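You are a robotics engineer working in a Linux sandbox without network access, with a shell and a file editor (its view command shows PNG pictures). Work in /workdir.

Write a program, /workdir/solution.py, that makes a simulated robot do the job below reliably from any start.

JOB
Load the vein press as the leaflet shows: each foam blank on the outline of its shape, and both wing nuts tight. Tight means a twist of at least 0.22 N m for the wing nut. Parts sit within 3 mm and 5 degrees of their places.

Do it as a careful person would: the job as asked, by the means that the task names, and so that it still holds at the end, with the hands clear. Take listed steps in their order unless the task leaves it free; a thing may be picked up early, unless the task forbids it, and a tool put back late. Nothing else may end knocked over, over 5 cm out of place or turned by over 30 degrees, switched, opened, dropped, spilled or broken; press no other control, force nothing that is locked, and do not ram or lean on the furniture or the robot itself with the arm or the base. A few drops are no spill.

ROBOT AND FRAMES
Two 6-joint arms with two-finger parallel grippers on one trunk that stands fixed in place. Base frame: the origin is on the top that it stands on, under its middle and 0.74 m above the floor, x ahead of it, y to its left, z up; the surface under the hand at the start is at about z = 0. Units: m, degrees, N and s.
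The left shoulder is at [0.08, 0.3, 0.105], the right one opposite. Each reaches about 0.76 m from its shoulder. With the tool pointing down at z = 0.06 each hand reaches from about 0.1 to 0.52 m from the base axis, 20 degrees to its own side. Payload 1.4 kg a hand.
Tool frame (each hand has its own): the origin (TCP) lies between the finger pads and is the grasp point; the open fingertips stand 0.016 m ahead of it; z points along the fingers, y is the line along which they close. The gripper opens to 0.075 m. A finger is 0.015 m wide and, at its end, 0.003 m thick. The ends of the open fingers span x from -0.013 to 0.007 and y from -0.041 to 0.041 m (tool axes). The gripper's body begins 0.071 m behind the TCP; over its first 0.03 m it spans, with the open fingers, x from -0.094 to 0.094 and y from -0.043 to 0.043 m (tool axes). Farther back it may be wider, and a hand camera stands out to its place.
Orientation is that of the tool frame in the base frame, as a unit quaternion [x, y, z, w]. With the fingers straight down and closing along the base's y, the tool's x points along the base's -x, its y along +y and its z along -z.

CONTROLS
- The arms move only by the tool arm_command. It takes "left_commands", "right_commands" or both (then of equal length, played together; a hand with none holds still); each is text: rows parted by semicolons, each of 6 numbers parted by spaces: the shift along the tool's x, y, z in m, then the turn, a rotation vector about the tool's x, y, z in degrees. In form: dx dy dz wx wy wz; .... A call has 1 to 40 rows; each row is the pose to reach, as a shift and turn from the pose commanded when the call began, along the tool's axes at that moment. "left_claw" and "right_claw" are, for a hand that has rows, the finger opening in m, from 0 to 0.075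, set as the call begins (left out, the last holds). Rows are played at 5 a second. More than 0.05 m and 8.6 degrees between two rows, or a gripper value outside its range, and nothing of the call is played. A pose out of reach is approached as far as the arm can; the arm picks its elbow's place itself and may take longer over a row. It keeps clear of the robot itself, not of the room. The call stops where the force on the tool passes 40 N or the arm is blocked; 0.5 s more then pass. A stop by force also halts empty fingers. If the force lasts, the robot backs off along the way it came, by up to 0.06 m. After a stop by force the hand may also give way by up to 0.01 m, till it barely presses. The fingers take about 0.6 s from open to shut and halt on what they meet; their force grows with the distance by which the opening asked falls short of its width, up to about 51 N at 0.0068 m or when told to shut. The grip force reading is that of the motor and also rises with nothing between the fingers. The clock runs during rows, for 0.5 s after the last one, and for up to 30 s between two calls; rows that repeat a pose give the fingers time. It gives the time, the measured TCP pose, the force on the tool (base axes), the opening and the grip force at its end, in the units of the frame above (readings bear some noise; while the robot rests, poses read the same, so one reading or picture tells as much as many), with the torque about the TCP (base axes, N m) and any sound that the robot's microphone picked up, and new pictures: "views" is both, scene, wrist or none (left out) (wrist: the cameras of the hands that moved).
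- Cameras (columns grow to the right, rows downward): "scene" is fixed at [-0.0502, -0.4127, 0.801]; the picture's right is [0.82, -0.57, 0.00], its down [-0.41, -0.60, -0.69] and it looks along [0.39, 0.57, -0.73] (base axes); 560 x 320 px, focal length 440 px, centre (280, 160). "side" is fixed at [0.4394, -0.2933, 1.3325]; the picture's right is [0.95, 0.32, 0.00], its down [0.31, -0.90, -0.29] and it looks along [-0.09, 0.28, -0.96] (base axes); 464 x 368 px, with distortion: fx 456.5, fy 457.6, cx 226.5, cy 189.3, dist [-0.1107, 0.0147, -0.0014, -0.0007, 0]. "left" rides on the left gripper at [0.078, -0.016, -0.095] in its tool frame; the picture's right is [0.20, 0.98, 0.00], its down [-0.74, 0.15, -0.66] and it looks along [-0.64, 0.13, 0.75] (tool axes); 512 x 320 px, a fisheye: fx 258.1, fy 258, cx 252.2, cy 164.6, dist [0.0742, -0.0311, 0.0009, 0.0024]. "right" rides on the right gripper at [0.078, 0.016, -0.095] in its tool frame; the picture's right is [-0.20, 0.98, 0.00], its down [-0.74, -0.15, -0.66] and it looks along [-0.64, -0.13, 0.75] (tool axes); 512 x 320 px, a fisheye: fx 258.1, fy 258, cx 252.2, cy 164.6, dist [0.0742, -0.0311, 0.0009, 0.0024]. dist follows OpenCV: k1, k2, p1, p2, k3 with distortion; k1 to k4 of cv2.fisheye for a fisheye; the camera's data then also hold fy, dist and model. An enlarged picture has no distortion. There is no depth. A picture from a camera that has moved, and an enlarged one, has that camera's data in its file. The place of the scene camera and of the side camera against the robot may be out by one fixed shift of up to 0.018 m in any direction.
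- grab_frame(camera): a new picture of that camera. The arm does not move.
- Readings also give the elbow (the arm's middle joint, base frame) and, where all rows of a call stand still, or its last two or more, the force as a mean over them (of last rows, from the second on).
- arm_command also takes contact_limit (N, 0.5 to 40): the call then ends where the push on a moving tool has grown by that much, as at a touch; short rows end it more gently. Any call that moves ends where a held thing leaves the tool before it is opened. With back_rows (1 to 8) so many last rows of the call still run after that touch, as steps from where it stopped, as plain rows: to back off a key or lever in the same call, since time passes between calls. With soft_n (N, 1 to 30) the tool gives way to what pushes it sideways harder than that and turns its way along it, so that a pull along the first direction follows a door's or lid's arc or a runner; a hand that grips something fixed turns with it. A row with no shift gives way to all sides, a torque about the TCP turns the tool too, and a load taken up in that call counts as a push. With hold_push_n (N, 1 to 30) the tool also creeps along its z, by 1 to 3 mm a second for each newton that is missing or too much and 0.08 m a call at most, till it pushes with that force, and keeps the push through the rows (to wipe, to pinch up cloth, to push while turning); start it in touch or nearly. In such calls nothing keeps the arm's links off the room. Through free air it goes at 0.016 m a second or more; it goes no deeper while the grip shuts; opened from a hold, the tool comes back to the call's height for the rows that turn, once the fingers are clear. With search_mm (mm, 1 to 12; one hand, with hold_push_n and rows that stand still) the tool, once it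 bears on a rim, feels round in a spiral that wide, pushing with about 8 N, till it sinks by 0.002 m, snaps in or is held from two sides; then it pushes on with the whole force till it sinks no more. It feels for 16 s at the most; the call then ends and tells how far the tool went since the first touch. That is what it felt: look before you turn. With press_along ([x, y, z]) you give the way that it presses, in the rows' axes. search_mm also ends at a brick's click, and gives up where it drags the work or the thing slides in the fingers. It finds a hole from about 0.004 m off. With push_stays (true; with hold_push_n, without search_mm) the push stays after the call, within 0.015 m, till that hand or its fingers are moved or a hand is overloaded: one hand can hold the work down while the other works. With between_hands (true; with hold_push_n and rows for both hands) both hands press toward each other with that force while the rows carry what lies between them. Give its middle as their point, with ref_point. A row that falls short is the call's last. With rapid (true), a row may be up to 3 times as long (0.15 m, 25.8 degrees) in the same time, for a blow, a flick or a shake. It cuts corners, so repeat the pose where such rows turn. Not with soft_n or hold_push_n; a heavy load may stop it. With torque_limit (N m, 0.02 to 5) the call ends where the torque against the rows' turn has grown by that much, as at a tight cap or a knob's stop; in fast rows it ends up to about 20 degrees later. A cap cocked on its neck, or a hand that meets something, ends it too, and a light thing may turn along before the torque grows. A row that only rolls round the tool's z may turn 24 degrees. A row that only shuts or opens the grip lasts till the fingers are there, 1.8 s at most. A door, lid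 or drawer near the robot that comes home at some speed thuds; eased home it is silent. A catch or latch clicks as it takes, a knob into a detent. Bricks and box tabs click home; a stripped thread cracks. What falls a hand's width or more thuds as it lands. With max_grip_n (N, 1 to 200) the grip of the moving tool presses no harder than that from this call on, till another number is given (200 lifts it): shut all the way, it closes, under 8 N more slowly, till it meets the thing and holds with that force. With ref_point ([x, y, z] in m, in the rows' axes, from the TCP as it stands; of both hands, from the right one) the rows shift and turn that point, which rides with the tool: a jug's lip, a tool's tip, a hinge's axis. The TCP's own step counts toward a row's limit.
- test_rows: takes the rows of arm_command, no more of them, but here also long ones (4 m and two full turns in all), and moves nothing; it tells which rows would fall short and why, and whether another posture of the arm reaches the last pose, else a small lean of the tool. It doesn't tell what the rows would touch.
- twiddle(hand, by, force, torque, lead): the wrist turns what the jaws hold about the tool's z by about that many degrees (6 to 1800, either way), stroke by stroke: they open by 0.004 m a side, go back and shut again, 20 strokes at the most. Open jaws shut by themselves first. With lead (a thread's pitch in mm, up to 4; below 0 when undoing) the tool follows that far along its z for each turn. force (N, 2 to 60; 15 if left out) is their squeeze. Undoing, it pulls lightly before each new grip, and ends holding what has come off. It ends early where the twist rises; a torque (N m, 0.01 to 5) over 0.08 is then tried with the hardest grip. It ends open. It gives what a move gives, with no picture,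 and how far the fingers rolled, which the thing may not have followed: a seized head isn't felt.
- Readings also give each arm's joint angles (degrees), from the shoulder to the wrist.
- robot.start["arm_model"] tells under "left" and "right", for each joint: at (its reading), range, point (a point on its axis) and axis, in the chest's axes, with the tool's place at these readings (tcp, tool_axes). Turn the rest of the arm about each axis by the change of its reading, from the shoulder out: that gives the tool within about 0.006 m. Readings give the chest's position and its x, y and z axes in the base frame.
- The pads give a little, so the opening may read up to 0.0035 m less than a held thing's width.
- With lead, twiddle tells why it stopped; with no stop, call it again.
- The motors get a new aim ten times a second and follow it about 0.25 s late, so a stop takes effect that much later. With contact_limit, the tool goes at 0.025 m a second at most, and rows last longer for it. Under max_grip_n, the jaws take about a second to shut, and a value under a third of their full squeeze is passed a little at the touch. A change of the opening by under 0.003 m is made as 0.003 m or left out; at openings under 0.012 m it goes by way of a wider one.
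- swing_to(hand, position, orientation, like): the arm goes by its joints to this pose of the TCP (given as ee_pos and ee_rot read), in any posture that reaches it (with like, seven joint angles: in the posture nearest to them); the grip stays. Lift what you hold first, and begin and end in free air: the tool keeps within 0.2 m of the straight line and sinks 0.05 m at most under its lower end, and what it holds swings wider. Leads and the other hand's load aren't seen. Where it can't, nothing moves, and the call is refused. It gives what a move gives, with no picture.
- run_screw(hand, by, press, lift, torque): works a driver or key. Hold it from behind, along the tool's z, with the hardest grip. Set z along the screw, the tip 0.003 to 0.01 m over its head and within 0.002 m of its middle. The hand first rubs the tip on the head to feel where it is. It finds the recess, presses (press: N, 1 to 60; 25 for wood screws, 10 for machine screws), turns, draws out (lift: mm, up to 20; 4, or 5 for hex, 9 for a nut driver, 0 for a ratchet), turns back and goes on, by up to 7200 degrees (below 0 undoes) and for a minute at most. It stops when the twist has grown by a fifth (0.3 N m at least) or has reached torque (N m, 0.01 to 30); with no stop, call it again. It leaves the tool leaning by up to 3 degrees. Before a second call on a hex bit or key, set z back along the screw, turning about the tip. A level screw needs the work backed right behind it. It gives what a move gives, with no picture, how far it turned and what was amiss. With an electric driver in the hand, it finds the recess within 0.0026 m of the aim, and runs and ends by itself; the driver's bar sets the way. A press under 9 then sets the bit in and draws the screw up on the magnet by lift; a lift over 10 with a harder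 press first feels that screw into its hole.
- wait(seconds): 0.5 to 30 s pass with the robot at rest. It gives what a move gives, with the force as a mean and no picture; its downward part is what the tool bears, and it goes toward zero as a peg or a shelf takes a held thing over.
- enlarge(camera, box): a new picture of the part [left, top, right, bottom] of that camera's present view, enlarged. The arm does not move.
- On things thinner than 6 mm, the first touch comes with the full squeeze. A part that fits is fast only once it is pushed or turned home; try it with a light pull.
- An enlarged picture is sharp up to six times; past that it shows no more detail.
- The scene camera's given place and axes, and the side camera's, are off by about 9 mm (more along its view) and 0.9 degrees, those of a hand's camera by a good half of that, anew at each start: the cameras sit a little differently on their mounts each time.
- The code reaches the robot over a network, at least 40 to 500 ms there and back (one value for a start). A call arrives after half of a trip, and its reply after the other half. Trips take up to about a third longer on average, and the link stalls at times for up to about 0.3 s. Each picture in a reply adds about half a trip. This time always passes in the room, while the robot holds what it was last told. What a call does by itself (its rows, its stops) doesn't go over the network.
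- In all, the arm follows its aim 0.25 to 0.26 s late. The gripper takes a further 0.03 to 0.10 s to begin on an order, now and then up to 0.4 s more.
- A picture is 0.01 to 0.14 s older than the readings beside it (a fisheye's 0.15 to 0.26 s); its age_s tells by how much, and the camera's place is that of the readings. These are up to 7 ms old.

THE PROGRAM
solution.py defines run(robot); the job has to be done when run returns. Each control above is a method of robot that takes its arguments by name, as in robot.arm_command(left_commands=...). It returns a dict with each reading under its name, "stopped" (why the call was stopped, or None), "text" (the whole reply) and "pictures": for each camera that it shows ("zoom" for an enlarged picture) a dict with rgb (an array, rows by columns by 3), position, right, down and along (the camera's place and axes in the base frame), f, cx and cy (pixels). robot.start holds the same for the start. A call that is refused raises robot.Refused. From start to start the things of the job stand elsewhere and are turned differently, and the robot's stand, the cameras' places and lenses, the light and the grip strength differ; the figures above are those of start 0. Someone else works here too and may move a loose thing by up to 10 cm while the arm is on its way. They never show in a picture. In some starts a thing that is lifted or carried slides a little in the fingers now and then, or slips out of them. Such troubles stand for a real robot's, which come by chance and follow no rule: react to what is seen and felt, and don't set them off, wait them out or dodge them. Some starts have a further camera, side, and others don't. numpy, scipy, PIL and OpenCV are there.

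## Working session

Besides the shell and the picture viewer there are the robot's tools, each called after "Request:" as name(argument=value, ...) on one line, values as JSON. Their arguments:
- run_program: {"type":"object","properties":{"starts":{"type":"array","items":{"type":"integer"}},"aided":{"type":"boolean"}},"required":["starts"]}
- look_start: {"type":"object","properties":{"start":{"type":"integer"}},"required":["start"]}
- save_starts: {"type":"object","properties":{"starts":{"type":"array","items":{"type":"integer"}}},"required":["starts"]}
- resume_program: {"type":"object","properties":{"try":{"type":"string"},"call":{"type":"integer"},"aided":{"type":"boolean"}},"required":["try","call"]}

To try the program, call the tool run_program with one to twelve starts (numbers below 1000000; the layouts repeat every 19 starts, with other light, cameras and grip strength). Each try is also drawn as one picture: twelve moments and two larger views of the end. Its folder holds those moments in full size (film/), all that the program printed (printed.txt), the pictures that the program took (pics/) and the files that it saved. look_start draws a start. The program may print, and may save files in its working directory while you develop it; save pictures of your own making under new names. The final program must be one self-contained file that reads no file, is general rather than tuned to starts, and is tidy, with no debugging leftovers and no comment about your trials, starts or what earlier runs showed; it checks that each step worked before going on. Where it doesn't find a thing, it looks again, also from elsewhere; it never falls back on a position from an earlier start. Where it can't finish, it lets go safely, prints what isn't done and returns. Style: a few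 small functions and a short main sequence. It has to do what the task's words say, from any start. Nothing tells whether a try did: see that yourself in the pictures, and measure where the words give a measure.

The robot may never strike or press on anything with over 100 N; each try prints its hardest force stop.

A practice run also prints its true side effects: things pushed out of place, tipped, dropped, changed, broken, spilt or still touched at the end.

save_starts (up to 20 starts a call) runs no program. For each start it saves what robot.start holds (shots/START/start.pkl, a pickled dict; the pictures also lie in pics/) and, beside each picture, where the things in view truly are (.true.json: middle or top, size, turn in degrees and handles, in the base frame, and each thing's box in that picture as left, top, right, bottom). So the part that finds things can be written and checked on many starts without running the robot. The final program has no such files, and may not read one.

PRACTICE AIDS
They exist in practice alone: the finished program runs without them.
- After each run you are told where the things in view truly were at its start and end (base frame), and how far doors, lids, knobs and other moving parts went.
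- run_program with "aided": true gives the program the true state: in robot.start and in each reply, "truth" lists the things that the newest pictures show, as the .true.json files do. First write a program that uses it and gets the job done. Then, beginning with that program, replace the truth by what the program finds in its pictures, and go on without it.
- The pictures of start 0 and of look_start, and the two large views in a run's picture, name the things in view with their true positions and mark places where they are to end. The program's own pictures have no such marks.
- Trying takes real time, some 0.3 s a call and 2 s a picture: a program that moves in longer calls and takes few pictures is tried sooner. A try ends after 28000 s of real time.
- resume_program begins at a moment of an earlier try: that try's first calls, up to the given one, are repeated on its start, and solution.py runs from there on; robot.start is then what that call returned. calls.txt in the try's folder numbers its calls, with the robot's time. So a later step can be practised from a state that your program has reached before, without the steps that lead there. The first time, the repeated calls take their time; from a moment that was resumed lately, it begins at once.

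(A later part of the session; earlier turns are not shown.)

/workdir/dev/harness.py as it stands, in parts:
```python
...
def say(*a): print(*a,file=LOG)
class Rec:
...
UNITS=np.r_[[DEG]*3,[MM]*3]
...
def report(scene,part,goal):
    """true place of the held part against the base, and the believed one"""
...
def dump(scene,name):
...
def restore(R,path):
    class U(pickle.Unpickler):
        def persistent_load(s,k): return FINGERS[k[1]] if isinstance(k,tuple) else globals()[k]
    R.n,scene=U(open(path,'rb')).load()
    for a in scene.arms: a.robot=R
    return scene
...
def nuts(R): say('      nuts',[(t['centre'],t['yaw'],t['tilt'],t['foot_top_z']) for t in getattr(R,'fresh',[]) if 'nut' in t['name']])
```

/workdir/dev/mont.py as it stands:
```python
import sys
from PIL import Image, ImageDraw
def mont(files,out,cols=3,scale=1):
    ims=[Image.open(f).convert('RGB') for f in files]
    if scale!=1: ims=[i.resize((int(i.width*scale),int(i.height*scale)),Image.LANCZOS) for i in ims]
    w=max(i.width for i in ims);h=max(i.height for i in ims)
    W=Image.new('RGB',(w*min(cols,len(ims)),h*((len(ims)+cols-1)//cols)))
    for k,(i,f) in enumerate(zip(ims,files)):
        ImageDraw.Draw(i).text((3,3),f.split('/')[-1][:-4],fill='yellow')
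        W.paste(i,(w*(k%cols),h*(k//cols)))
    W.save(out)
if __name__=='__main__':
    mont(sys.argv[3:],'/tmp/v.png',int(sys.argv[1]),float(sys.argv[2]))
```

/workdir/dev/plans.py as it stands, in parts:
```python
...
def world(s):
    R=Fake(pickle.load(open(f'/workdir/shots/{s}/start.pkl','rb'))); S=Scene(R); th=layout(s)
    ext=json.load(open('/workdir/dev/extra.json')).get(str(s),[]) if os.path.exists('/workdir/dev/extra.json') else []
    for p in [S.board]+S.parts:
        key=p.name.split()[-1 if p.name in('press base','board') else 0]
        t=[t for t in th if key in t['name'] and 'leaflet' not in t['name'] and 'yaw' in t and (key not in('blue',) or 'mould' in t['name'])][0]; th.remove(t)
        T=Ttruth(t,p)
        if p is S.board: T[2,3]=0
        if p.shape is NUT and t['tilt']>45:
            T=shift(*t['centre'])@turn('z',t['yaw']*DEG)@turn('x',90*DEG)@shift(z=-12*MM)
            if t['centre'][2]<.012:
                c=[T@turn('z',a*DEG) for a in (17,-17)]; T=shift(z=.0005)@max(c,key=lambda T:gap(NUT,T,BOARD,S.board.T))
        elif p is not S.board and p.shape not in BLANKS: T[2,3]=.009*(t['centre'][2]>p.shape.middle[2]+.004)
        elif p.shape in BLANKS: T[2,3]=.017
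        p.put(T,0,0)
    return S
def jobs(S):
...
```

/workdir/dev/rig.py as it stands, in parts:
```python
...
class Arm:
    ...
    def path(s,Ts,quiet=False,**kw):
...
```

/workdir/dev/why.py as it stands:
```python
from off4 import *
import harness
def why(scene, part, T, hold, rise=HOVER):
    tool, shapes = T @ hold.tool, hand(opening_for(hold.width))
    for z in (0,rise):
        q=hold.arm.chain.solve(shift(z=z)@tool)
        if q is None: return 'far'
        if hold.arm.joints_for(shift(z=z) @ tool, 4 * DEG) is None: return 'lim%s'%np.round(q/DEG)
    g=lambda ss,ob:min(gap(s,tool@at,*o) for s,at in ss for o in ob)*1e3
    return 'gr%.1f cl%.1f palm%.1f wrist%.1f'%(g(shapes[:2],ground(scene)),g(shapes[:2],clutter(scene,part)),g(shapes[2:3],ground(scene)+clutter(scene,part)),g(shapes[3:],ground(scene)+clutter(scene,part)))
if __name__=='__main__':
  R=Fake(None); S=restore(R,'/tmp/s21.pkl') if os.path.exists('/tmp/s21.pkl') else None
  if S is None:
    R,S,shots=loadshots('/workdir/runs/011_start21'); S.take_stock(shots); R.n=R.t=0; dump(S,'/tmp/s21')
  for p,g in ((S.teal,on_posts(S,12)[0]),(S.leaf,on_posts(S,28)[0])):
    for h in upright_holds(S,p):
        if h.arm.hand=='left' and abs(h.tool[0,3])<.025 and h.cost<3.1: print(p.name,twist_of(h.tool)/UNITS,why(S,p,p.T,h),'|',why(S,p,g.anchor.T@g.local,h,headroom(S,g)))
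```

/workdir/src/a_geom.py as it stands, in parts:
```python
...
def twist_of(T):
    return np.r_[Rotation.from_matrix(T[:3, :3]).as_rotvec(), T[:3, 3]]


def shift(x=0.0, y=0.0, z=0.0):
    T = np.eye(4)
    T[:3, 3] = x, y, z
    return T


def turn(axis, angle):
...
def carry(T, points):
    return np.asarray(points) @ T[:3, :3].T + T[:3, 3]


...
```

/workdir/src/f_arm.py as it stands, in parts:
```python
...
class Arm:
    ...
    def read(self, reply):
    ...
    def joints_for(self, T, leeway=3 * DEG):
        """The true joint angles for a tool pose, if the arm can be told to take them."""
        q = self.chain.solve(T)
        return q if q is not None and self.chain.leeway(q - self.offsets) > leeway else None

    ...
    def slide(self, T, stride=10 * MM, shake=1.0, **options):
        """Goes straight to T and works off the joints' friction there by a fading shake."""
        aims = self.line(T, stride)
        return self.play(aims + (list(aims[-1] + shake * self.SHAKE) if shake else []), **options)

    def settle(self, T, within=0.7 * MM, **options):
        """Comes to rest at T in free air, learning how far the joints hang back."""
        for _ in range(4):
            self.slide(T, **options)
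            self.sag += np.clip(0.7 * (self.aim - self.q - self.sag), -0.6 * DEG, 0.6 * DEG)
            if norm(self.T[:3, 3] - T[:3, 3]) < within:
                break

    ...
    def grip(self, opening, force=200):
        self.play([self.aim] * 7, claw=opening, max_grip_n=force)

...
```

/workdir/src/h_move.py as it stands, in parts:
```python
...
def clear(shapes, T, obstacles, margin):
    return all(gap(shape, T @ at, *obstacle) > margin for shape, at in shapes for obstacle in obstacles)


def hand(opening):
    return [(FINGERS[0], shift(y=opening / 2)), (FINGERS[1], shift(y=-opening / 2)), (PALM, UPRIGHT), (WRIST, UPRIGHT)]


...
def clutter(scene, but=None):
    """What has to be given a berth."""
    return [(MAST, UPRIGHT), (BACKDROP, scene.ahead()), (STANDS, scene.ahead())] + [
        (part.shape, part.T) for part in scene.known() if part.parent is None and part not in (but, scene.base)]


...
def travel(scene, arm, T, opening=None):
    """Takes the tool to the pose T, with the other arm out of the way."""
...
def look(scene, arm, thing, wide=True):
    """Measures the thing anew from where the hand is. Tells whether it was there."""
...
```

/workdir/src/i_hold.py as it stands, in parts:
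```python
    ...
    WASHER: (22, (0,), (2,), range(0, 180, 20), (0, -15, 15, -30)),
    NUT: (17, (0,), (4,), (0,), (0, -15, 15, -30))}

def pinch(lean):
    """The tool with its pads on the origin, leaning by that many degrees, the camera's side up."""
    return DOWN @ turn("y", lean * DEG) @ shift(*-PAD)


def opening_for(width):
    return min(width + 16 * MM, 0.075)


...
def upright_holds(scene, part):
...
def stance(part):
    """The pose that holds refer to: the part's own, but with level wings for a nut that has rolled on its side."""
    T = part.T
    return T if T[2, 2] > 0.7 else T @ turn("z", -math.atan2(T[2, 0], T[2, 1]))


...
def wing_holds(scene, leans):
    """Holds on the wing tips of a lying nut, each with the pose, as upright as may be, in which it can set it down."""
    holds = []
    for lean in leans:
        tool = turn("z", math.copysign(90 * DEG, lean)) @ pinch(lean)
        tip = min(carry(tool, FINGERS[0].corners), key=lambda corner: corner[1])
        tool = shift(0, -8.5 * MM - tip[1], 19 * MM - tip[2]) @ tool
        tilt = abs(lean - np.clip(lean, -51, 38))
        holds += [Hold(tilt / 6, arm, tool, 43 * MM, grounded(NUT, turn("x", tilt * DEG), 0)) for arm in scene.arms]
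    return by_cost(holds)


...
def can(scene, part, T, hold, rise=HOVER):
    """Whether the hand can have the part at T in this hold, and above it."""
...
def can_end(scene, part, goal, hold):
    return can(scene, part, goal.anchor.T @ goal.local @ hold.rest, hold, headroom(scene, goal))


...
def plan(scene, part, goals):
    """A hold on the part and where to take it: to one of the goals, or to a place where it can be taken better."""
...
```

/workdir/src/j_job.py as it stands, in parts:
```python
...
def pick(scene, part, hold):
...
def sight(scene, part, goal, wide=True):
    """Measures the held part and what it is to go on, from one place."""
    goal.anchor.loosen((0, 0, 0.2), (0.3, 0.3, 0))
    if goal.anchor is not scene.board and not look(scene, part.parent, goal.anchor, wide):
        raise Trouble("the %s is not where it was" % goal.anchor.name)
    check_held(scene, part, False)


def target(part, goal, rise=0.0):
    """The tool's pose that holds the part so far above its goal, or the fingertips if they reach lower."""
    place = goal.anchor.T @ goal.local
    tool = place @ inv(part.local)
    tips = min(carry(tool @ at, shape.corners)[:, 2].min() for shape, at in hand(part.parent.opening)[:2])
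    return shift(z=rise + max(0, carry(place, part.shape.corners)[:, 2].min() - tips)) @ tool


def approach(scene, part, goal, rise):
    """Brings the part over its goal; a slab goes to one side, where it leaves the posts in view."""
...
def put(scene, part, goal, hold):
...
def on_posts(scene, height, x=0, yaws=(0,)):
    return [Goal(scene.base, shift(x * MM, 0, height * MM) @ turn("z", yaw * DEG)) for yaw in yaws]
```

```bash
cd /workdir; cat runs/019_start19/log.txt | tail -n +14| cut -c1-200
```

```text
plan wing nut right 0.0 [ -15.7  119.3 -119.3   -1.7   16.5    6.5] board [-0.1  0.1  0. ]
   #347 r zoom wing nut q0.96 moved [-0.4 -0.1 -0.3 -0.9  0.8 -0.2] err [-2.1 -2.7 -0.2 -0.7]
   #349 r zoom wing nut q0.92 moved [-0.  -0.2 -0.2 -0.9 -0.4  0.7] err [-1.5 -3.3 -0.1 -0.8]
gripped 0.0128 16.3 [-0.   0.1 -0.1  0.4 -0.3  0.8]
   #357 r zoom wing nut q0.87 moved [-0.8  0.5  0.3  0.3 -0.4  0.1] err [-1.5 -3.8 -0.  -1.5]
== checkpoint picked0 call 357 t 763.7
      nuts [([0.351, -0.186, 0.055], 83.0, 90, [0.041, 0.068]), ([0.192, 0.04, 0.008], 115.0, 90, [-0.006, 0.023])]
   #360 r zoom wing nut q0.88 moved [-0.3 -0.2  0.1  0.2 -0.2  0.1] err [-1.4  1.   1.3 -1.5]
   #362 r zoom wing nut q0.89 moved [-0.   0.4 -0.2 -0.2 -0.  -0.1] err [-2.2  0.8  0.9 -0.8]
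   #367 REPORT wing nut believed [ 89.4 -80.1  11.1  87.9  89.9] true [ 91. -79.  10.  89.  91.]
   #369 REPORT wing nut believed [ 87.4 -79.8   9.4  87.8  90. ] true [ 89. -78.   8.  89.  91.]
   #373 r zoom wing nut q0.93 moved [-0.2  0.1 -0.1 -0.5  0.4 -0.1] err [-1.9  1.4  0.  -1.1]
== checkpoint put0 call 373 t 799.4
      nuts [([0.252, 0.011, 0.017], -1.0, 90, [0.003, 0.031]), ([0.192, 0.04, 0.008], 115.0, 90, [-0.006, 0.023])]
plan wing nut right 1.6666666666666667 [ 98.9 -98.9  44.    0.    8.1  24.5] board [-0.1  0.1  0. ]
   #376 r zoom wing nut q0.90 moved [ 0.2  0.1 -0.1 -0.3  0.5  0.7] err [-0.4  1.1 -0.2 -1.6]
   #378 r zoom wing nut q0.86 moved [ 0.1  0.2 -0.2 -0.9 -0.6 -0.2] err [-0.8  1.4 -0.2 -1.4]
gripped 0.0406 50.3 [ 0.2 -0.  -0.1 -1.7 -0.1 -0.3]
  # 384 arm_command stopped in row 5 (right hand): the held thing left the tool; the commanded pose is now the measured one 
TROUBLE stopped in row 5 (right hand): the held thing left the tool; the commanded pose is now the measured one
      nuts [([0.244, 0.011, 0.021], -27.0, 0, [0.009, 0.033]), ([0.192, 0.04, 0.008], 115.0, 90, [-0.006, 0.023])]
```

```bash
cd /workdir; cat runs/019_start19/calls.txt | tail -14; cat > solution.py <<'EOF'
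import sys; sys.path.insert(0,'/workdir/dev')
from harness import *
def run(robot):
    R=Rec(robot); scene=restore(R,'/workdir/runs/019_start19/put0.pkl')
    try:
        part=min(scene.nuts,key=lambda n:n.T[1,3])
        goals=on_posts(scene,85,70,range(0,360,20))
        hold,goal=plan(scene,part,goals)
        arm = hold.arm
        above = lambda rise: shift(z=rise) @ stance(part) @ hold.tool
        travel(scene, arm, above(HOVER), opening_for(hold.width))
        scene.lay(part, part.T); look(scene, arm, part)
        arm.settle(above(20 * MM), 3 * MM); look(scene, arm, part, False)
        arm.settle(above(0), 1 * MM, shake=0.8); look(scene, arm, part, False); dump(scene,'down')
        arm.grip(0.0,200); say(arm.opening); part.put(part.T,2,2,arm); look(scene, arm, part, False); nuts(R)
        for k in range(4):
            arm.slide(shift(z=10*MM)@arm.T,shake=0); say(arm.opening); look(scene, arm, part, False); nuts(R)
        dump(scene,'lifted')
        put(scene,part,goal,hold); nuts(R); dump(scene,'put')
    except Exception: say(traceback.format_exc())
EOF
```

```text
371 799.4 s arm_command
372 799.8 s grab_frame
373 800.4 s enlarge
374 805.1 s arm_command
375 805.5 s grab_frame
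376 806.1 s enlarge
377 810.1 s arm_command
378 810.5 s enlarge
379 814.4 s arm_command
380 817.7 s arm_command
381 821.1 s arm_command
382 824.5 s arm_command
383 827.0 s arm_command
384 829.4 s arm_command
```

Request:
resume_program(try="019_start19", call=373, aided=true)

```text
start 19: the program ran to its end; ended at 836 s after 20 calls; force stops 0; side effects: press wing is still touched; picture: runs/020_start19/film.png
truly, at the start (base frame, m): press base middle [0.33, 0.1, 0.056], turned -90.0 degrees; teal mould middle [0.355, 0.315, 0.016], turned -90.0 degrees; foam leaf blank middle [0.363, -0.071, 0.019], turned -90.0 degrees; cream mould middle [0.45, 0.315, 0.016], turned -90.0 degrees; foam petal blank middle [0.275, -0.07, 0.019], turned -90.0 degrees; blue mould middle [0.216, 0.399, 0.016], turned 117.0 degrees; clamp bar middle [0.455, 0.1, 0.016], turned -90.0 degrees; thick washer middle [0.418, -0.064, 0.014], turned -152.0 degrees; thick washer middle [0.43, -0.016, 0.014], turned -139.0 degrees; wing nut middle [0.351, -0.188, 0.018], turned 83.0 degrees; wing nut middle [0.192, 0.04, 0.008], turned 115.0 degrees; red plug middle [0.376, -0.409, 0.007], turned -90.0 degrees; red plug middle [0.376, -0.481, 0.007], turned -90.0 degrees; press work board middle [0.35, 0.1, 0.009], turned -90.0 degrees; red lead middle [0.267, -0.445, 0.003]; vein press leaflet middle [0.605, 0.137, 0.133], turned -90.0 degrees
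truly, at the end (base frame, m): press base middle [0.33, 0.1, 0.056], turned -90.0 degrees; teal mould middle [0.33, 0.1, 0.03], turned -90.0 degrees; cream mould middle [0.33, 0.101, 0.047], turned -90.0 degrees; blue mould middle [0.33, 0.1, 0.064], turned -90.0 degrees; clamp bar middle [0.33, 0.1, 0.078], turned -90.0 degrees; thick washer middle [0.33, 0.03, 0.089], turned -158.0 degrees; thick washer middle [0.33, 0.17, 0.089], turned 128.0 degrees; wing nut middle [0.238, -0.006, 0.023], turned -2.0 degrees; wing nut middle [0.192, 0.04, 0.008], turned 115.0 degrees; press work board middle [0.35, 0.1, 0.009], turned -90.0 degrees; vein press leaflet middle [0.605, 0.137, 0.133], turned -90.0 degrees; red plug middle [0.376, -0.409, 0.007], turned -90.0 degrees; red lead middle [0.267, -0.445, 0.003]
```

```bash
cd /workdir; cat runs/020_start19/log.txt | cut -c1-200; cd runs/020_start19/ov; python3 /workdir/dev/mont.py 4 0.6 $(ls | tail -n +3)
```

```text
   #376 r zoom wing nut q0.92 moved [ 0.3 -0.  -0.  -0.2  0.5  0.6] err [ 3.3  3.4  0.5 -0. ]
   #378 r zoom wing nut q0.88 moved [ 0.2  0.1 -0.1 -0.5 -0.1 -0.4] err [3.  3.6 0.5 0.1]
   #383 r zoom wing nut q0.71 moved [ 0.1  0.  -0.1 -0.2 -0.5 -0.3] err [2.9 3.8 0.4 0.1]
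== checkpoint down call 383 t 824.5
0.0406
   #385 r zoom wing nut q0.74 moved [ 0.2  0.2  0.5 -0.   0.1 -0.2] err [2.9 4.  0.5 0.3]
      nuts [([0.252, 0.01, 0.017], -1.0, 90, [0.004, 0.031]), ([0.192, 0.04, 0.008], 115.0, 90, [-0.006, 0.023])]
0.0406
   #387 r zoom wing nut q0.72 moved [-0.  -0.   0.  -0.   0.   0.1] err [ 3.8  3.3 -0.  -0.1]
      nuts [([0.248, 0.006, 0.018], -1.0, 89, [0.003, 0.032]), ([0.192, 0.04, 0.008], 115.0, 90, [-0.006, 0.023])]
0.0406
   #389 r zoom wing nut q0.76 moved [ 0.  -0.1  0.   0.   0.   0. ] err [ 3.3  3.2  0.7 -0.7]
      nuts [([0.245, 0.002, 0.019], -1.0, 88, [0.004, 0.033]), ([0.192, 0.04, 0.008], 115.0, 90, [-0.006, 0.023])]
0.0406
   #391 r zoom wing nut q0.77 moved [-0. -0.  0.  0.  0.  0.] err [4.3 3.  0.3 0. ]
      nuts [([0.241, -0.002, 0.021], -2.0, 86, [0.005, 0.036]), ([0.192, 0.04, 0.008], 115.0, 90, [-0.006, 0.023])]
0.0406
   #393 r zoom wing nut q0.77 moved [-0. -0.  0.  0. -0.  0.] err [ 4.3  3.3  0.5 -0.4]
      nuts [([0.238, -0.006, 0.023], -2.0, 85, [0.007, 0.039]), ([0.192, 0.04, 0.008], 115.0, 90, [-0.006, 0.023])]
== checkpoint lifted call 393 t 835.0
Traceback (most recent call last):
  File "solution.py", line 19, in run
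    put(scene,part,goal,hold); nuts(R); dump(scene,'put')
    ~~~^^^^^^^^^^^^^^^^^^^^^^
  File "/workdir/src/j_job.py", line 115, in put
    (thread if goal.anchor is scene.base else set_down)(scene, part, goal)
    ~~~~~~~~~~~~~~~~~~~~~~~~~~~~~~~~~~~~~~~~~~~~~~~~~~~^^^^^^^^^^^^^^^^^^^
  File "/workdir/src/j_job.py", line 82, in set_down
    approach(scene, part, goal, rise)
    ~~~~~~~~^^^^^^^^^^^^^^^^^^^^^^^^^
  File "/workdir/src/j_job.py", line 75, in approach
    travel(scene, arm, start)
    ~~~~~~^^^^^^^^^^^^^^^^^^^
  File "/workdir/src/h_move.py", line 88, in travel
    drive(scene, arm, goal, opening)
    ~~~~~^^^^^^^^^^^^^^^^^^^^^^^^^^^
  File "/workdir/src/h_move.py", line 75, in drive
    raise Trouble("no free way for the %s arm" % arm.hand)
harness.Trouble: no free way for the right arm
```

View /tmp/v.png

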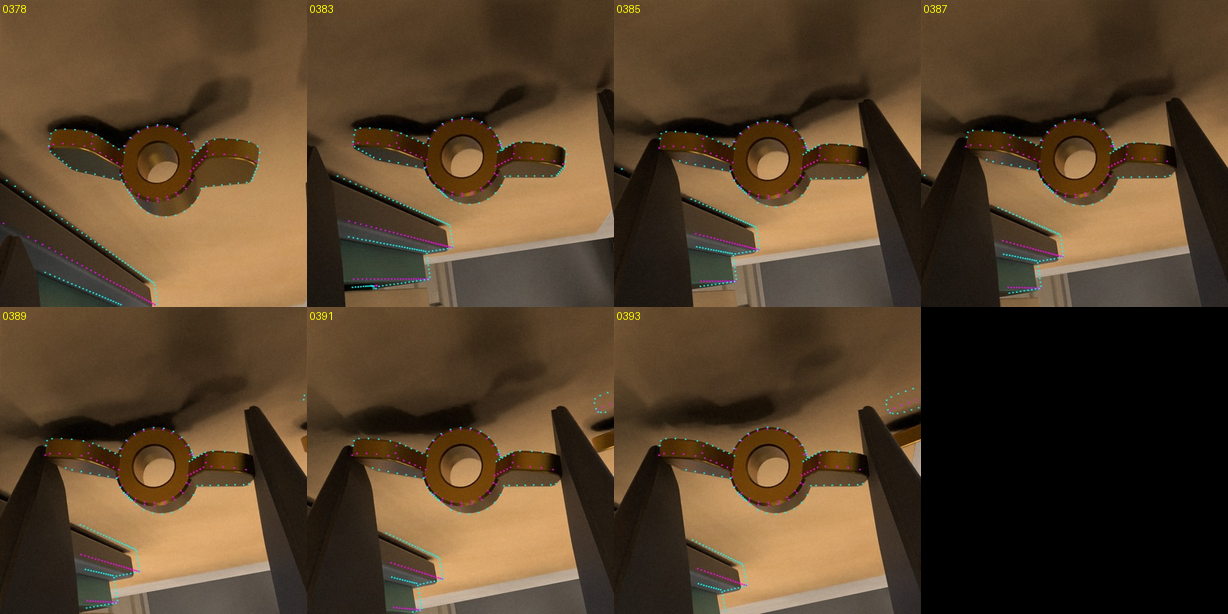

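```bash
cd /workdir; python3 - <<'EOF'
p='src/j_job.py'; s=open(p).read()
s=s.replace('''    arm.settle(above(0), 1 * MM, shake=0.8)
''','''    arm.settle(above(4 * MM), 1 * MM, shake=0.8)
    arm.slide(above(0), shake=0.7)
''')
open(p,'w').write(s)
p='src/i_hold.py'; s=open(p).read()
s=s.replace("-8.5 * MM - tip[1]","-9 * MM - tip[1]")
open(p,'w').write(s)
EOF
cat > solution.py <<'EOF'
import sys; sys.path.insert(0,'/workdir/dev')
from harness import *
def run(robot):
    R=Rec(robot); scene=restore(R,'/workdir/runs/019_start19/put0.pkl')
    try:
        nut=min(scene.nuts,key=lambda n:n.T[1,3])
        goals=on_posts(scene,85,70,range(0,360,20))
        for k in range(3):
            try:
                hold,goal=plan(scene,nut,goals)
                say("plan", nut.name, hold.arm.hand, hold.cost, twist_of(hold.tool) / UNITS, goal.anchor.name, twist_of(goal.local)/UNITS)
                if goal.anchor is scene.base: break
                pick(scene,nut,hold); dump(scene,'picked%d'%k); nuts(R)
                put(scene,nut,goal,hold); dump(scene,'put%d'%k); nuts(R)
            except Trouble as e:
                say('TROUBLE',e); nuts(R)
                if nut.local is None or nut.parent: break
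    except Exception: say(traceback.format_exc())
EOF
```

```text
(no output)
```

Request:
resume_program(try="019_start19", call=373, aided=true)

```text
start 19: the program ran to its end; ended at 945 s after 62 calls; force stops 0; side effects: none; picture: runs/021_start19/film.png
truly, at the start (base frame, m): press base middle [0.33, 0.1, 0.056], turned -90.0 degrees; teal mould middle [0.355, 0.315, 0.016], turned -90.0 degrees; foam leaf blank middle [0.363, -0.071, 0.019], turned -90.0 degrees; cream mould middle [0.45, 0.315, 0.016], turned -90.0 degrees; foam petal blank middle [0.275, -0.07, 0.019], turned -90.0 degrees; blue mould middle [0.216, 0.399, 0.016], turned 117.0 degrees; clamp bar middle [0.455, 0.1, 0.016], turned -90.0 degrees; thick washer middle [0.418, -0.064, 0.014], turned -152.0 degrees; thick washer middle [0.43, -0.016, 0.014], turned -139.0 degrees; wing nut middle [0.351, -0.188, 0.018], turned 83.0 degrees; wing nut middle [0.192, 0.04, 0.008], turned 115.0 degrees; red plug middle [0.376, -0.409, 0.007], turned -90.0 degrees; red plug middle [0.376, -0.481, 0.007], turned -90.0 degrees; press work board middle [0.35, 0.1, 0.009], turned -90.0 degrees; red lead middle [0.267, -0.445, 0.003]; vein press leaflet middle [0.605, 0.137, 0.133], turned -90.0 degrees
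truly, at the end (base frame, m): press base middle [0.33, 0.1, 0.056], turned -90.0 degrees; teal mould middle [0.33, 0.1, 0.03], turned -90.0 degrees; foam leaf blank middle [0.328, 0.099, 0.039], turned -90.0 degrees; cream mould middle [0.33, 0.101, 0.047], turned -90.0 degrees; foam petal blank middle [0.328, 0.107, 0.055], turned -88.0 degrees; blue mould middle [0.33, 0.1, 0.064], turned -90.0 degrees; clamp bar middle [0.33, 0.1, 0.078], turned -90.0 degrees; thick washer middle [0.33, 0.03, 0.089], turned -158.0 degrees; thick washer middle [0.33, 0.17, 0.089], turned 128.0 degrees; wing nut middle [0.254, 0.011, 0.021], turned 14.0 degrees; wing nut middle [0.192, 0.04, 0.008], turned 115.0 degrees; press work board middle [0.35, 0.1, 0.009], turned -90.0 degrees; red lead middle [0.267, -0.445, 0.003]; red plug middle [0.376, -0.409, 0.007], turned -90.0 degrees; red plug middle [0.376, -0.481, 0.007], turned -90.0 degrees; white plug middle [0.376, -0.558, 0.007], turned -90.0 degrees
```

```bash
cd /workdir; cat runs/021_start19/log.txt | cut -c1-200; cd runs/021_start19/ov; python3 /workdir/dev/mont.py 4 0.6 $(ls | tail -n +3)
```

```text
plan wing nut right 1.6666666666666667 [ 98.9 -98.9  44.    0.    7.6  24.5] board [  9.7  -2.8 -30.8 -70.  100.   10.2]
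   #376 r zoom wing nut q0.97 moved [ 0.3  0.2 -0.  -0.2  0.3  0.4] err [3.3 3.7 0.5 0.1]
TROUBLE the wing nut needs another hold
      nuts [([0.252, 0.01, 0.017], -1.0, 90, [0.003, 0.031]), ([0.192, 0.04, 0.008], 115.0, 90, [-0.006, 0.023])]
plan wing nut left 0.0 [ -15.7  119.3 -119.3   -1.7   16.5    6.5] board [  28.9 -111.  -110.9  -24.2   89.5   17.4]
   #379 l wide wing nut q0.87 moved [-0.2  0.9  0.4 -2.5 -0.8  3. ] err [0.8 0.8 0.5 1. ]
   #380 l zoom wing nut q0.98 moved [-0.7 -0.3 -0.2 -1.   0.8  0. ] err [-0.4  1.3  0.8  0.7]
   #382 l zoom wing nut q0.83 moved [-0.3  0.1 -0.   0.3  0.5 -0. ] err [-0.3  1.5  0.8  0.8]
gripped 0.0128 16.9 [-0.2  0.2  0.3  1.4  1.2 -0.5]
   #388 l zoom wing nut q0.88 moved [-0.3 -0.  -0.1 -0.6  0.3 -0.1] err [-0.3  0.7  1.9  0.6]
== checkpoint picked1 call 388 t 835.5
      nuts [([0.249, 0.015, 0.053], -1.0, 91, [0.04, 0.067]), ([0.192, 0.04, 0.008], 115.0, 90, [-0.006, 0.023])]
   #391 l zoom wing nut q0.93 moved [-0.2  0.  -0.   0.3 -0.2 -0. ] err [0.6 1.6 1.1 0.7]
   #393 l zoom wing nut q0.86 moved [ 0.1  0.4  0.1 -0.5  0.4 -0. ] err [0.1 1.7 1.4 1. ]
   #398 REPORT wing nut believed [ 31.  -80.4   9.5  28.5  89.9] true [ 30. -77.   8.  29.  90.]
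   #400 REPORT wing nut believed [ 30.5 -79.3   9.2  28.4  89.9] true [ 29. -77.   8.  29.  90.]
   #404 l zoom wing nut q0.95 moved [-0.4  0.  -0.4 -1.1  0.7  0. ] err [1.2 1.5 0.8 1.2]
== checkpoint put1 call 404 t 870.5
      nuts [([0.253, 0.07, 0.017], -62.0, 90, [0.003, 0.031]), ([0.192, 0.04, 0.008], 115.0, 90, [-0.006, 0.023])]
plan wing nut left 2.5 [ 86.6  86.6 -56.2  -0.    7.2  21.9] board [ 13.5  -8.1 -60.5 -90.  100.   10.8]
   #407 l zoom wing nut q0.97 moved [-0.5 -0.7 -0.  -0.7  1.9  0.1] err [-0.8  1.   0.7  1. ]
   #409 l zoom wing nut q0.96 moved [ 0.   0.  -0.1  0.4  0.9 -0.3] err [-0.6  0.8  0.8  1. ]
gripped 0.0406 50.2 [-0.2  0.3 -0.2  1.7 -0.1 -2. ]
   #417 l zoom wing nut q0.95 moved [-0.7 -0.  -1.1 -0.3  0.9 -0.1] err [0.  1.9 1.  1.1]
== checkpoint picked2 call 417 t 900.0
      nuts [([0.253, 0.07, 0.055], -62.0, 90, [0.041, 0.069]), ([0.192, 0.04, 0.008], 115.0, 90, [-0.006, 0.023])]
   #420 l zoom wing nut q0.87 moved [-0.2  0.1 -0.2 -0.3  0.6 -0.1] err [ 1.2 -0.5  3.8  2.2]
   #424 l zoom wing nut q0.88 moved [ 0.  -0.1 -0.1  0.   0.1 -0. ] err [ 1.2 -0.3  3.4  2.3]
   #429 REPORT wing nut believed [ 95.3 -76.8  16.2 105.2  14.6] true [ 92. -75.  14. 104.  15.]
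   #431 REPORT wing nut believed [ 95.2 -76.8  16.  105.3  14.6] true [ 93. -75.  14. 104.  15.]
   #435 l zoom wing nut q0.89 moved [-0.   0.4 -0.2 -0.4  0.9  0.5] err [-0.   0.4  0.2  1.7]
== checkpoint put2 call 435 t 943.3
      nuts [([0.254, 0.011, 0.021], 14.0, 0, [0.009, 0.033]), ([0.192, 0.04, 0.008], 115.0, 90, [-0.006, 0.023])]
```

```bash
cd /workdir/dev; cat > t3.py <<'EOF'
from plans import *
seen=set()
for s in range(19):
    S=world(s)
    for p,gs in jobs(S):
        if p.shape is not NUT: p.put(gs[0].anchor.T@gs[0].local if gs[0].anchor is S.base else gs[0].anchor.T@gs[0].local,0,0,S.base)
    key=tuple(np.round(np.r_[S.base.T[:2,3]*100,S.base.T[0,0]*10]))
    if key in seen: continue
    seen.add(key)
    for n in S.nuts: n.local=None
    for x in POSTS:
        P=S.base.T@shift(x*MM)
        line='%2d %s'%(s,np.round(P[:2,3]*1e3))
        for arm in S.arms:
          for lean in (0,):
            tool=shift(z=4*MM-carry(pinch(lean), FINGERS[0].corners)[:, 2].min())@pinch(lean)
            o=''
            for yaw in range(-180,180,10):
                T=lambda z:shift(*P[:3,3])@shift(z=z*MM)@turn('z',yaw*DEG)@tool
                ok=[arm.joints_for(T(z),6*DEG) is not None for z in (85,94,106)]
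                cl=clear(hand(.06),T(85),clutter(S),8*MM)
                o+='.' if not ok[0] else 'x' if not cl else '#' if all(ok) else '+' if ok[1] else '-'
            line+=' '+arm.hand[0]+' '+o
        print(line)
EOF
python3 t3.py
```

```text
 0 [330. 170.] l ....########################........ r ....................................
 0 [330.  30.] l ..#+++---..........---+++#.......... r ....................................
 2 [330. 270.] l ......########################...... r ....................................
 2 [330. 130.] l ...########################......... r ....................................
 3 [294.  72.] l ..##########++++##########.......... r ....................................
 3 [280. 212.] l ....#########################....... r ....................................
 6 [280. 270.] l .....#########################...... r ....................................
 6 [280. 130.] l ...########################......... r ....................................
 7 [280. 220.] l ....#########################....... r ....................................
 7 [280.  80.] l ..########################.......... r ....................................
12 [330. 320.] l .......########################..... r ....................................
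12 [330. 180.] l ....########################........ r ....................................
13 [330.  70.] l ...####+++++-----+++++####.......... r ....................................
13 [330. -70.] l .................................... r ...........####+++++-----+++++####..
18 [402. 146.] l ....##+++---........---+++##........ r ....................................
18 [262. 156.] l ...########################......... r ....................................
```

```bash
cd /workdir/dev; sed -i 's/for lean in (0,):/for lean in (10,20,-10):/; s/for arm in S.arms:/for arm in S.arms[:1] if P[1,3]>0 else S.arms[1:]:/' t3.py; python3 t3.py
```

```text
 0 [330. 170.] l ...######+-..........-+#####........ l ...####+-..............-#####....... l .....######################.........
 0 [330.  30.] l ..##+-................-+##.......... l .###+..................+###......... l ...--+################+--...........
 2 [330. 270.] l .....######++-.......--++######..... l .....#####-..............+#####..... l ......+######################.......
 2 [330. 130.] l ...####++-...........-+#####........ l ..#####-...............+####........ l ....+#####################+.........
 3 [294.  72.] l ..####+-............-+####.......... l .####+................+####......... l ...+####################+...........
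 3 [280. 212.] l ...#######+++-------+++######....... l ...#####+-.............-+#####...... l .....+#####################+........
 6 [280. 270.] l .....######+++-------+++#######..... l ....#####++.............-+#####..... l ......+#####################+.......
 6 [280. 130.] l ..######+--........-++#####......... l ..####+-..............+#####........ l ...+######################..........
 7 [280. 220.] l ....######+++-------+++######....... l ...#####+-.............-+#####...... l .....+#####################+........
 7 [280.  80.] l ..####++-..........-++####.......... l .####+-..............-+####......... l ...######################...........
12 [330. 320.] l ......######++--......--++######.... l ......#####-..............+#####.... l .......+######################......
12 [330. 180.] l ....#####+-..........-+######....... l ...#####-..............-+####....... l .....######################+........
13 [330.  70.] l ..####+...............+####......... l ..###+.................+###......... l ...-+###################+-..........
13 [330. -70.] r ..........####+...............+####. r ..........###+.................+###. r ...........-+###################+-..
18 [402. 146.] l ....###+................-###........ l ...####..................+###....... l .....-++################++-.........
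18 [262. 156.] l ..#######++---..---++#######........ l ..#####+.............-+#####........ l ...+######################..........
```

```bash
cd /workdir; sed -i 's/NUT: (17, (0,), (4,), (0,), (0, -15, 15, -30))}/NUT: (17, (0,), (3,), (0,), (-15,))}/' src/i_hold.py
cat > solution.py <<'EOF'
import sys; sys.path.insert(0,'/workdir/dev')
from harness import *
def run(robot):
    R=Rec(robot); scene=restore(R,'/workdir/runs/021_start19/put2.pkl')
    try:
        part=min(scene.nuts,key=lambda n:n.T[1,3])
        goals=on_posts(scene,94,70,range(0,360,10))
        hold=[h for h in upright_holds(scene,part) if h.arm.hand=='left' and can(scene,part,part.T,h)][0]
        ok=[can_end(scene,part,g,hold) for g in goals]; say(ok)
        k=[i for i in range(36) if ok[i] and not ok[(i+1)%36]][0]; goal=goals[k-1]
        pick(scene,part,hold); nuts(R)
        arm=hold.arm; rise=20*MM
        approach(scene, part, goal, rise)
        arm.settle(target(part, goal, rise - 8 * MM), 1 * MM)
        sight(scene, part, goal, False)
        arm.settle(target(part, goal, 4 * MM), 0.5 * MM)
        sight(scene, part, goal, False)
        report(scene, part, goal)
        arm.settle(target(part, goal, 3 * MM), 0.5 * MM)
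        report(scene, part, goal); scene.goal=goal; dump(scene,'over')
        for h in (-1,-4,-8):
            arm.slide(target(part, goal, h*MM), shake=0.7); say(h,arm.reply['left_ft_force'],arm.reply['text'][:100]); report(scene, part, goal)
        dump(scene,'down')
    except Exception: say(traceback.format_exc())
EOF
```

```text
(no output)
```

Request:
resume_program(try="021_start19", call=435, aided=true)

```text
start 19: the program ran to its end; ended at 950 s after 3 calls; force stops 0; side effects: none; picture: runs/022_start19/film.png
truly, at the start (base frame, m): press base middle [0.33, 0.1, 0.056], turned -90.0 degrees; teal mould middle [0.355, 0.315, 0.016], turned -90.0 degrees; foam leaf blank middle [0.363, -0.071, 0.019], turned -90.0 degrees; cream mould middle [0.45, 0.315, 0.016], turned -90.0 degrees; foam petal blank middle [0.275, -0.07, 0.019], turned -90.0 degrees; blue mould middle [0.216, 0.399, 0.016], turned 117.0 degrees; clamp bar middle [0.455, 0.1, 0.016], turned -90.0 degrees; thick washer middle [0.418, -0.064, 0.014], turned -152.0 degrees; thick washer middle [0.43, -0.016, 0.014], turned -139.0 degrees; wing nut middle [0.351, -0.188, 0.018], turned 83.0 degrees; wing nut middle [0.192, 0.04, 0.008], turned 115.0 degrees; red plug middle [0.376, -0.409, 0.007], turned -90.0 degrees; red plug middle [0.376, -0.481, 0.007], turned -90.0 degrees; press work board middle [0.35, 0.1, 0.009], turned -90.0 degrees; red lead middle [0.267, -0.445, 0.003]; vein press leaflet middle [0.605, 0.137, 0.133], turned -90.0 degrees
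truly, at the end (base frame, m): press base middle [0.33, 0.1, 0.056], turned -90.0 degrees; teal mould middle [0.33, 0.1, 0.03], turned -90.0 degrees; cream mould middle [0.33, 0.101, 0.047], turned -90.0 degrees; blue mould middle [0.33, 0.1, 0.064], turned -90.0 degrees; clamp bar middle [0.33, 0.1, 0.078], turned -90.0 degrees; thick washer middle [0.33, 0.03, 0.089], turned -158.0 degrees; thick washer middle [0.33, 0.17, 0.089], turned 128.0 degrees; wing nut middle [0.271, 0.075, 0.017], turned -119.0 degrees; wing nut middle [0.192, 0.04, 0.008], turned 115.0 degrees; press work board middle [0.35, 0.1, 0.009], turned -90.0 degrees; red lead middle [0.267, -0.445, 0.003]; red plug middle [0.376, -0.409, 0.007], turned -90.0 degrees; red plug middle [0.376, -0.481, 0.007], turned -90.0 degrees; white plug middle [0.376, -0.558, 0.007], turned -90.0 degrees; vein press leaflet middle [0.605, 0.137, 0.133], turned -90.0 degrees
```

```bash
cd /workdir; cat runs/022_start19/log.txt | cut -c1-200; cd runs/022_start19/ov; python3 /workdir/dev/mont.py 4 0.6 $(ls | tail -n 8)
```

```text
[True, True, True, True, True, True, True, True, True, True, True, True, True, False, False, False, False, False, False, False, False, False, False, False, False, False, False, False, False, False, Fa
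   #437 l wide wing nut q0.02 moved [-0.  0.  0.  0.  0. -0.] err [-17.1 -63.7   4.  -45.3]
   #438 l zoom wing nut q0.01 moved [-0.  0.  0.  0.  0. -0.] err [-17.1 -63.7   4.  -45.3]
Traceback (most recent call last):
  File "solution.py", line 11, in run
    pick(scene,part,hold); nuts(R)
    ~~~~^^^^^^^^^^^^^^^^^
  File "/workdir/src/j_job.py", line 26, in pick
    lose(part, "is not where it was")
    ~~~~^^^^^^^^^^^^^^^^^^^^^^^^^^^^^
  File "/workdir/src/j_job.py", line 7, in lose
    raise Trouble("the %s %s" % (part.name, why))
harness.Trouble: the wing nut is not where it was
```

View /tmp/v.png

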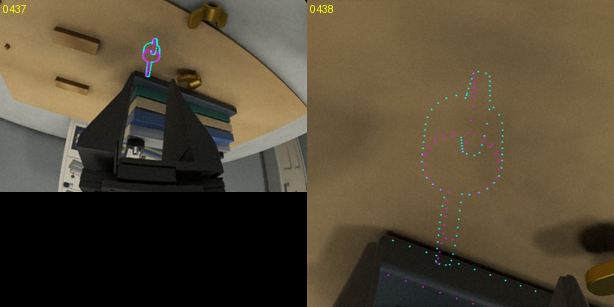

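View /workdir/runs/022_start19/film.png

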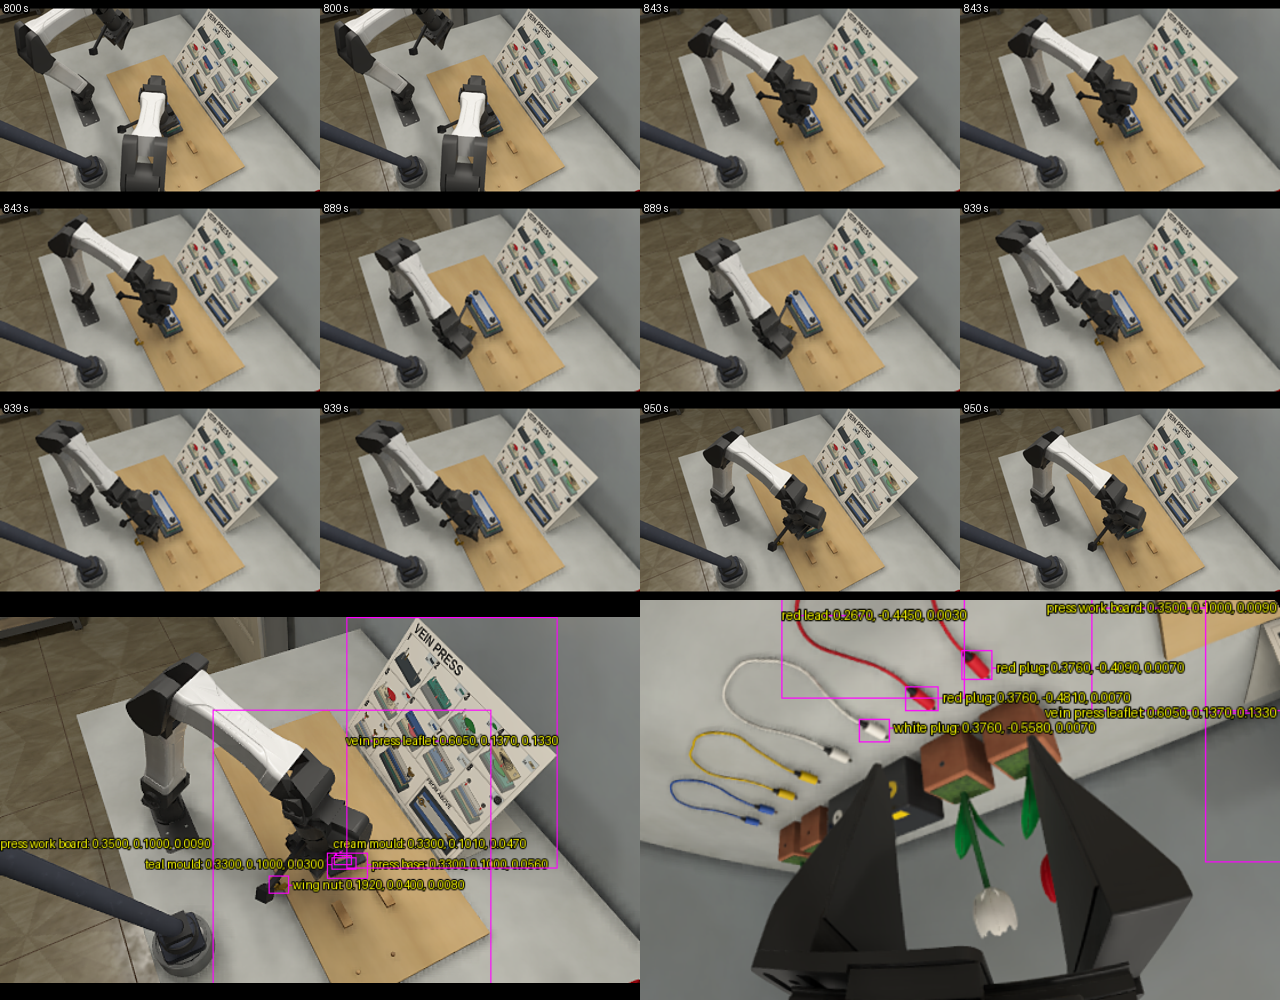

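```bash
cd /workdir; tail -8 runs/022_start19/calls.txt; tail -3 runs/021_start19/calls.txt; ls runs/022_start19/film runs/022_start19/pics; cat runs/022_start19/printed.txt
```

```text
431 939.0 s grab_frame
432 941.8 s arm_command
433 943.7 s arm_command
434 944.0 s grab_frame
435 944.6 s enlarge
436 948.9 s arm_command
437 949.4 s grab_frame
438 950.0 s enlarge
433 943.3 s arm_command
434 943.7 s grab_frame
435 944.3 s enlarge
runs/022_start19/film:
00_800s.png
01_800s.png
02_843s.png
03_843s.png
04_843s.png
05_889s.png
06_889s.png
07_939s.png
08_939s.png
09_939s.png
10_950s.png
11_950s.png

runs/022_start19/pics:
491_zoom.json
491_zoom.png
493_left.json
493_left.png
494_zoom.json
494_zoom.png
```

```bash
cd /workdir; cat > solution.py <<'EOF'
import sys; sys.path.insert(0,'/workdir/dev')
from harness import *
def roll(p): return round(math.degrees(math.atan2(p.T[2,0],p.T[2,1])),1)
def run(robot):
    R=Rec(robot); scene=restore(R,'/workdir/runs/019_start19/put0.pkl'); scene.verbose=False
    try:
        part=min(scene.nuts,key=lambda n:n.T[1,3])
        hold=[h for h in wing_holds(scene,(48,)) if h.arm.hand=='right'][0]; arm=hold.arm
        for k,(align,force) in enumerate([(0,200),(0,17),(1,200),(1,17)]*3):
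            r=roll(part)*DEG*align
            def above(rise):
                T=stance(part)@turn('z',r)@hold.tool
                low=min(carry(T@at,s.corners)[:,2].min() for s,at in hand(.043)[:2])
                return shift(z=rise+BOARD_TOP-.0005-low)@T
            if k==0: travel(scene, arm, above(HOVER), .055)
            arm.settle(above(20 * MM), 3 * MM); scene.lay(part,part.T)
            if not look(scene, arm, part): say('lost'); nuts(R); break
            r=roll(part)*DEG*align
            arm.settle(above(4 * MM), 1 * MM, shake=0.8); arm.slide(above(0),shake=.7)
            T0=above(0); r0=roll(part)
            arm.grip(0.0,force); part.put(part.T,2,2,arm); o=arm.opening
            try:
                arm.slide(shift(z=HOVER)@T0,shake=0); arm.slide(shift(z=HOVER)@T0); a=part.local; ok=look(scene,arm,part,False)
                say(k,align,force,'roll',r0,'open',o,arm.opening,ok,twist_of(inv(a)@part.local)/UNITS); nuts(R)
                arm.slide(shift(z=.002)@T0); arm.grip(.055); part.put(part.T,(1,1,5),(4,4,1)); arm.slide(shift(z=.02)@T0,shake=0)
            except Trouble as e:
                say(k,align,force,'roll',r0,'open',o,'TROUBLE',e); R.grab_frame(camera=arm.hand); nuts(R); break
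    except Exception: say(traceback.format_exc())
EOF
```

```text
(no output)
```

Request:
resume_program(try="019_start19", call=373, aided=true)

```text
start 19: the program ran to its end; ended at 1201 s after 161 calls; force stops 0; side effects: none; picture: runs/023_start19/film.png
truly, at the start (base frame, m): press base middle [0.33, 0.1, 0.056], turned -90.0 degrees; teal mould middle [0.355, 0.315, 0.016], turned -90.0 degrees; foam leaf blank middle [0.363, -0.071, 0.019], turned -90.0 degrees; cream mould middle [0.45, 0.315, 0.016], turned -90.0 degrees; foam petal blank middle [0.275, -0.07, 0.019], turned -90.0 degrees; blue mould middle [0.216, 0.399, 0.016], turned 117.0 degrees; clamp bar middle [0.455, 0.1, 0.016], turned -90.0 degrees; thick washer middle [0.418, -0.064, 0.014], turned -152.0 degrees; thick washer middle [0.43, -0.016, 0.014], turned -139.0 degrees; wing nut middle [0.351, -0.188, 0.018], turned 83.0 degrees; wing nut middle [0.192, 0.04, 0.008], turned 115.0 degrees; red plug middle [0.376, -0.409, 0.007], turned -90.0 degrees; red plug middle [0.376, -0.481, 0.007], turned -90.0 degrees; press work board middle [0.35, 0.1, 0.009], turned -90.0 degrees; red lead middle [0.267, -0.445, 0.003]; vein press leaflet middle [0.605, 0.137, 0.133], turned -90.0 degrees
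truly, at the end (base frame, m): press base middle [0.33, 0.1, 0.056], turned -90.0 degrees; teal mould middle [0.33, 0.1, 0.03], turned -90.0 degrees; cream mould middle [0.33, 0.101, 0.047], turned -90.0 degrees; blue mould middle [0.33, 0.1, 0.064], turned -90.0 degrees; clamp bar middle [0.33, 0.1, 0.078], turned -90.0 degrees; thick washer middle [0.33, 0.03, 0.089], turned -158.0 degrees; thick washer middle [0.33, 0.17, 0.089], turned 128.0 degrees; wing nut middle [0.235, 0.002, 0.017], turned -9.0 degrees; wing nut middle [0.192, 0.04, 0.008], turned 115.0 degrees; press work board middle [0.35, 0.1, 0.009], turned -90.0 degrees; vein press leaflet middle [0.605, 0.137, 0.133], turned -90.0 degrees; red plug middle [0.376, -0.409, 0.007], turned -90.0 degrees; red lead middle [0.267, -0.445, 0.003]
```

```bash
cd /workdir; cat runs/023_start19/log.txt | cut -c1-150
```

```text
0 0 200 roll -15.3 open 0.0406 0.0406 True [-0.1  0.3  0.8  1.4  0.7  0.3]
      nuts [([0.252, 0.01, 0.059], -1.0, 89, [0.045, 0.072]), ([0.192, 0.04, 0.008], 115.0, 90, [-0.006, 0.023])]
1 0 17 roll -15.3 open 0.0412 0.0412 True [ 0.1  0.3  0.5 -0.4  0.2 -0.5]
      nuts [([0.249, 0.009, 0.06], 0.0, 89, [0.046, 0.074]), ([0.192, 0.04, 0.008], 115.0, 90, [-0.006, 0.023])]
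2 1 200 roll -15.5 open 0.0412 0.0412 True [ 1.2 -1.6  1.8 -0.6 -0.4  0.2]
      nuts [([0.246, 0.008, 0.056], -3.0, 89, [0.043, 0.07]), ([0.192, 0.04, 0.008], 115.0, 90, [-0.006, 0.023])]
3 1 17 roll -15.2 open 0.0418 0.0418 True [ 0.9 -1.  -0.3 -1.6 -0.4 -0.2]
      nuts [([0.245, 0.01, 0.058], -6.0, 90, [0.045, 0.072]), ([0.192, 0.04, 0.008], 115.0, 90, [-0.006, 0.023])]
4 0 200 roll -15.4 open 0.0406 0.0406 True [-0.5  0.2  0.9  0.8 -0.  -0.1]
      nuts [([0.244, 0.009, 0.059], -5.0, 89, [0.046, 0.073]), ([0.192, 0.04, 0.008], 115.0, 90, [-0.006, 0.023])]
5 0 17 roll -15.3 open 0.0412 0.0412 True [ 0.   0.5  0.   0.2  0.  -0.3]
      nuts [([0.241, 0.005, 0.059], -5.0, 90, [0.045, 0.073]), ([0.192, 0.04, 0.008], 115.0, 90, [-0.006, 0.023])]
6 1 200 roll -15.2 open 0.0412 0.0412 True [ 0.2 -0.  -0.6 -1.2 -0.7 -0.4]
      nuts [([0.241, 0.005, 0.059], -5.0, 89, [0.044, 0.073]), ([0.192, 0.04, 0.008], 115.0, 90, [-0.006, 0.023])]
7 1 17 roll -15.4 open 0.0418 0.0418 True [ 0.7 -0.6 -0.  -1.3 -0.4 -0.7]
      nuts [([0.238, 0.006, 0.058], -7.0, 89, [0.044, 0.071]), ([0.192, 0.04, 0.008], 115.0, 90, [-0.006, 0.023])]
8 0 200 roll -15.3 open 0.0406 0.0406 True [ 0.1  0.5 -0.6  0.6  0.1 -0.5]
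      nuts [([0.237, 0.002, 0.059], -6.0, 89, [0.044, 0.073]), ([0.192, 0.04, 0.008], 115.0, 90, [-0.006, 0.023])]
9 0 17 roll -15.4 open 0.0412 0.0412 True [0.1 0.2 0.3 0.1 0.  0.2]
      nuts [([0.237, 0.002, 0.059], -5.0, 89, [0.045, 0.073]), ([0.192, 0.04, 0.008], 115.0, 90, [-0.006, 0.023])]
10 1 200 roll -15.2 open 0.0415 0.0415 True [ 0.4 -0.4 -0.3 -1.2 -0.9 -0.3]
      nuts [([0.235, 0.001, 0.058], -7.0, 89, [0.044, 0.072]), ([0.192, 0.04, 0.008], 115.0, 90, [-0.006, 0.023])]
11 1 17 roll -15.5 open 0.0418 0.0418 True [ 1.  -1.  -0.3 -0.8 -0.4 -0.4]
      nuts [([0.235, 0.001, 0.058], -9.0, 90, [0.044, 0.072]), ([0.192, 0.04, 0.008], 115.0, 90, [-0.006, 0.023])]
```

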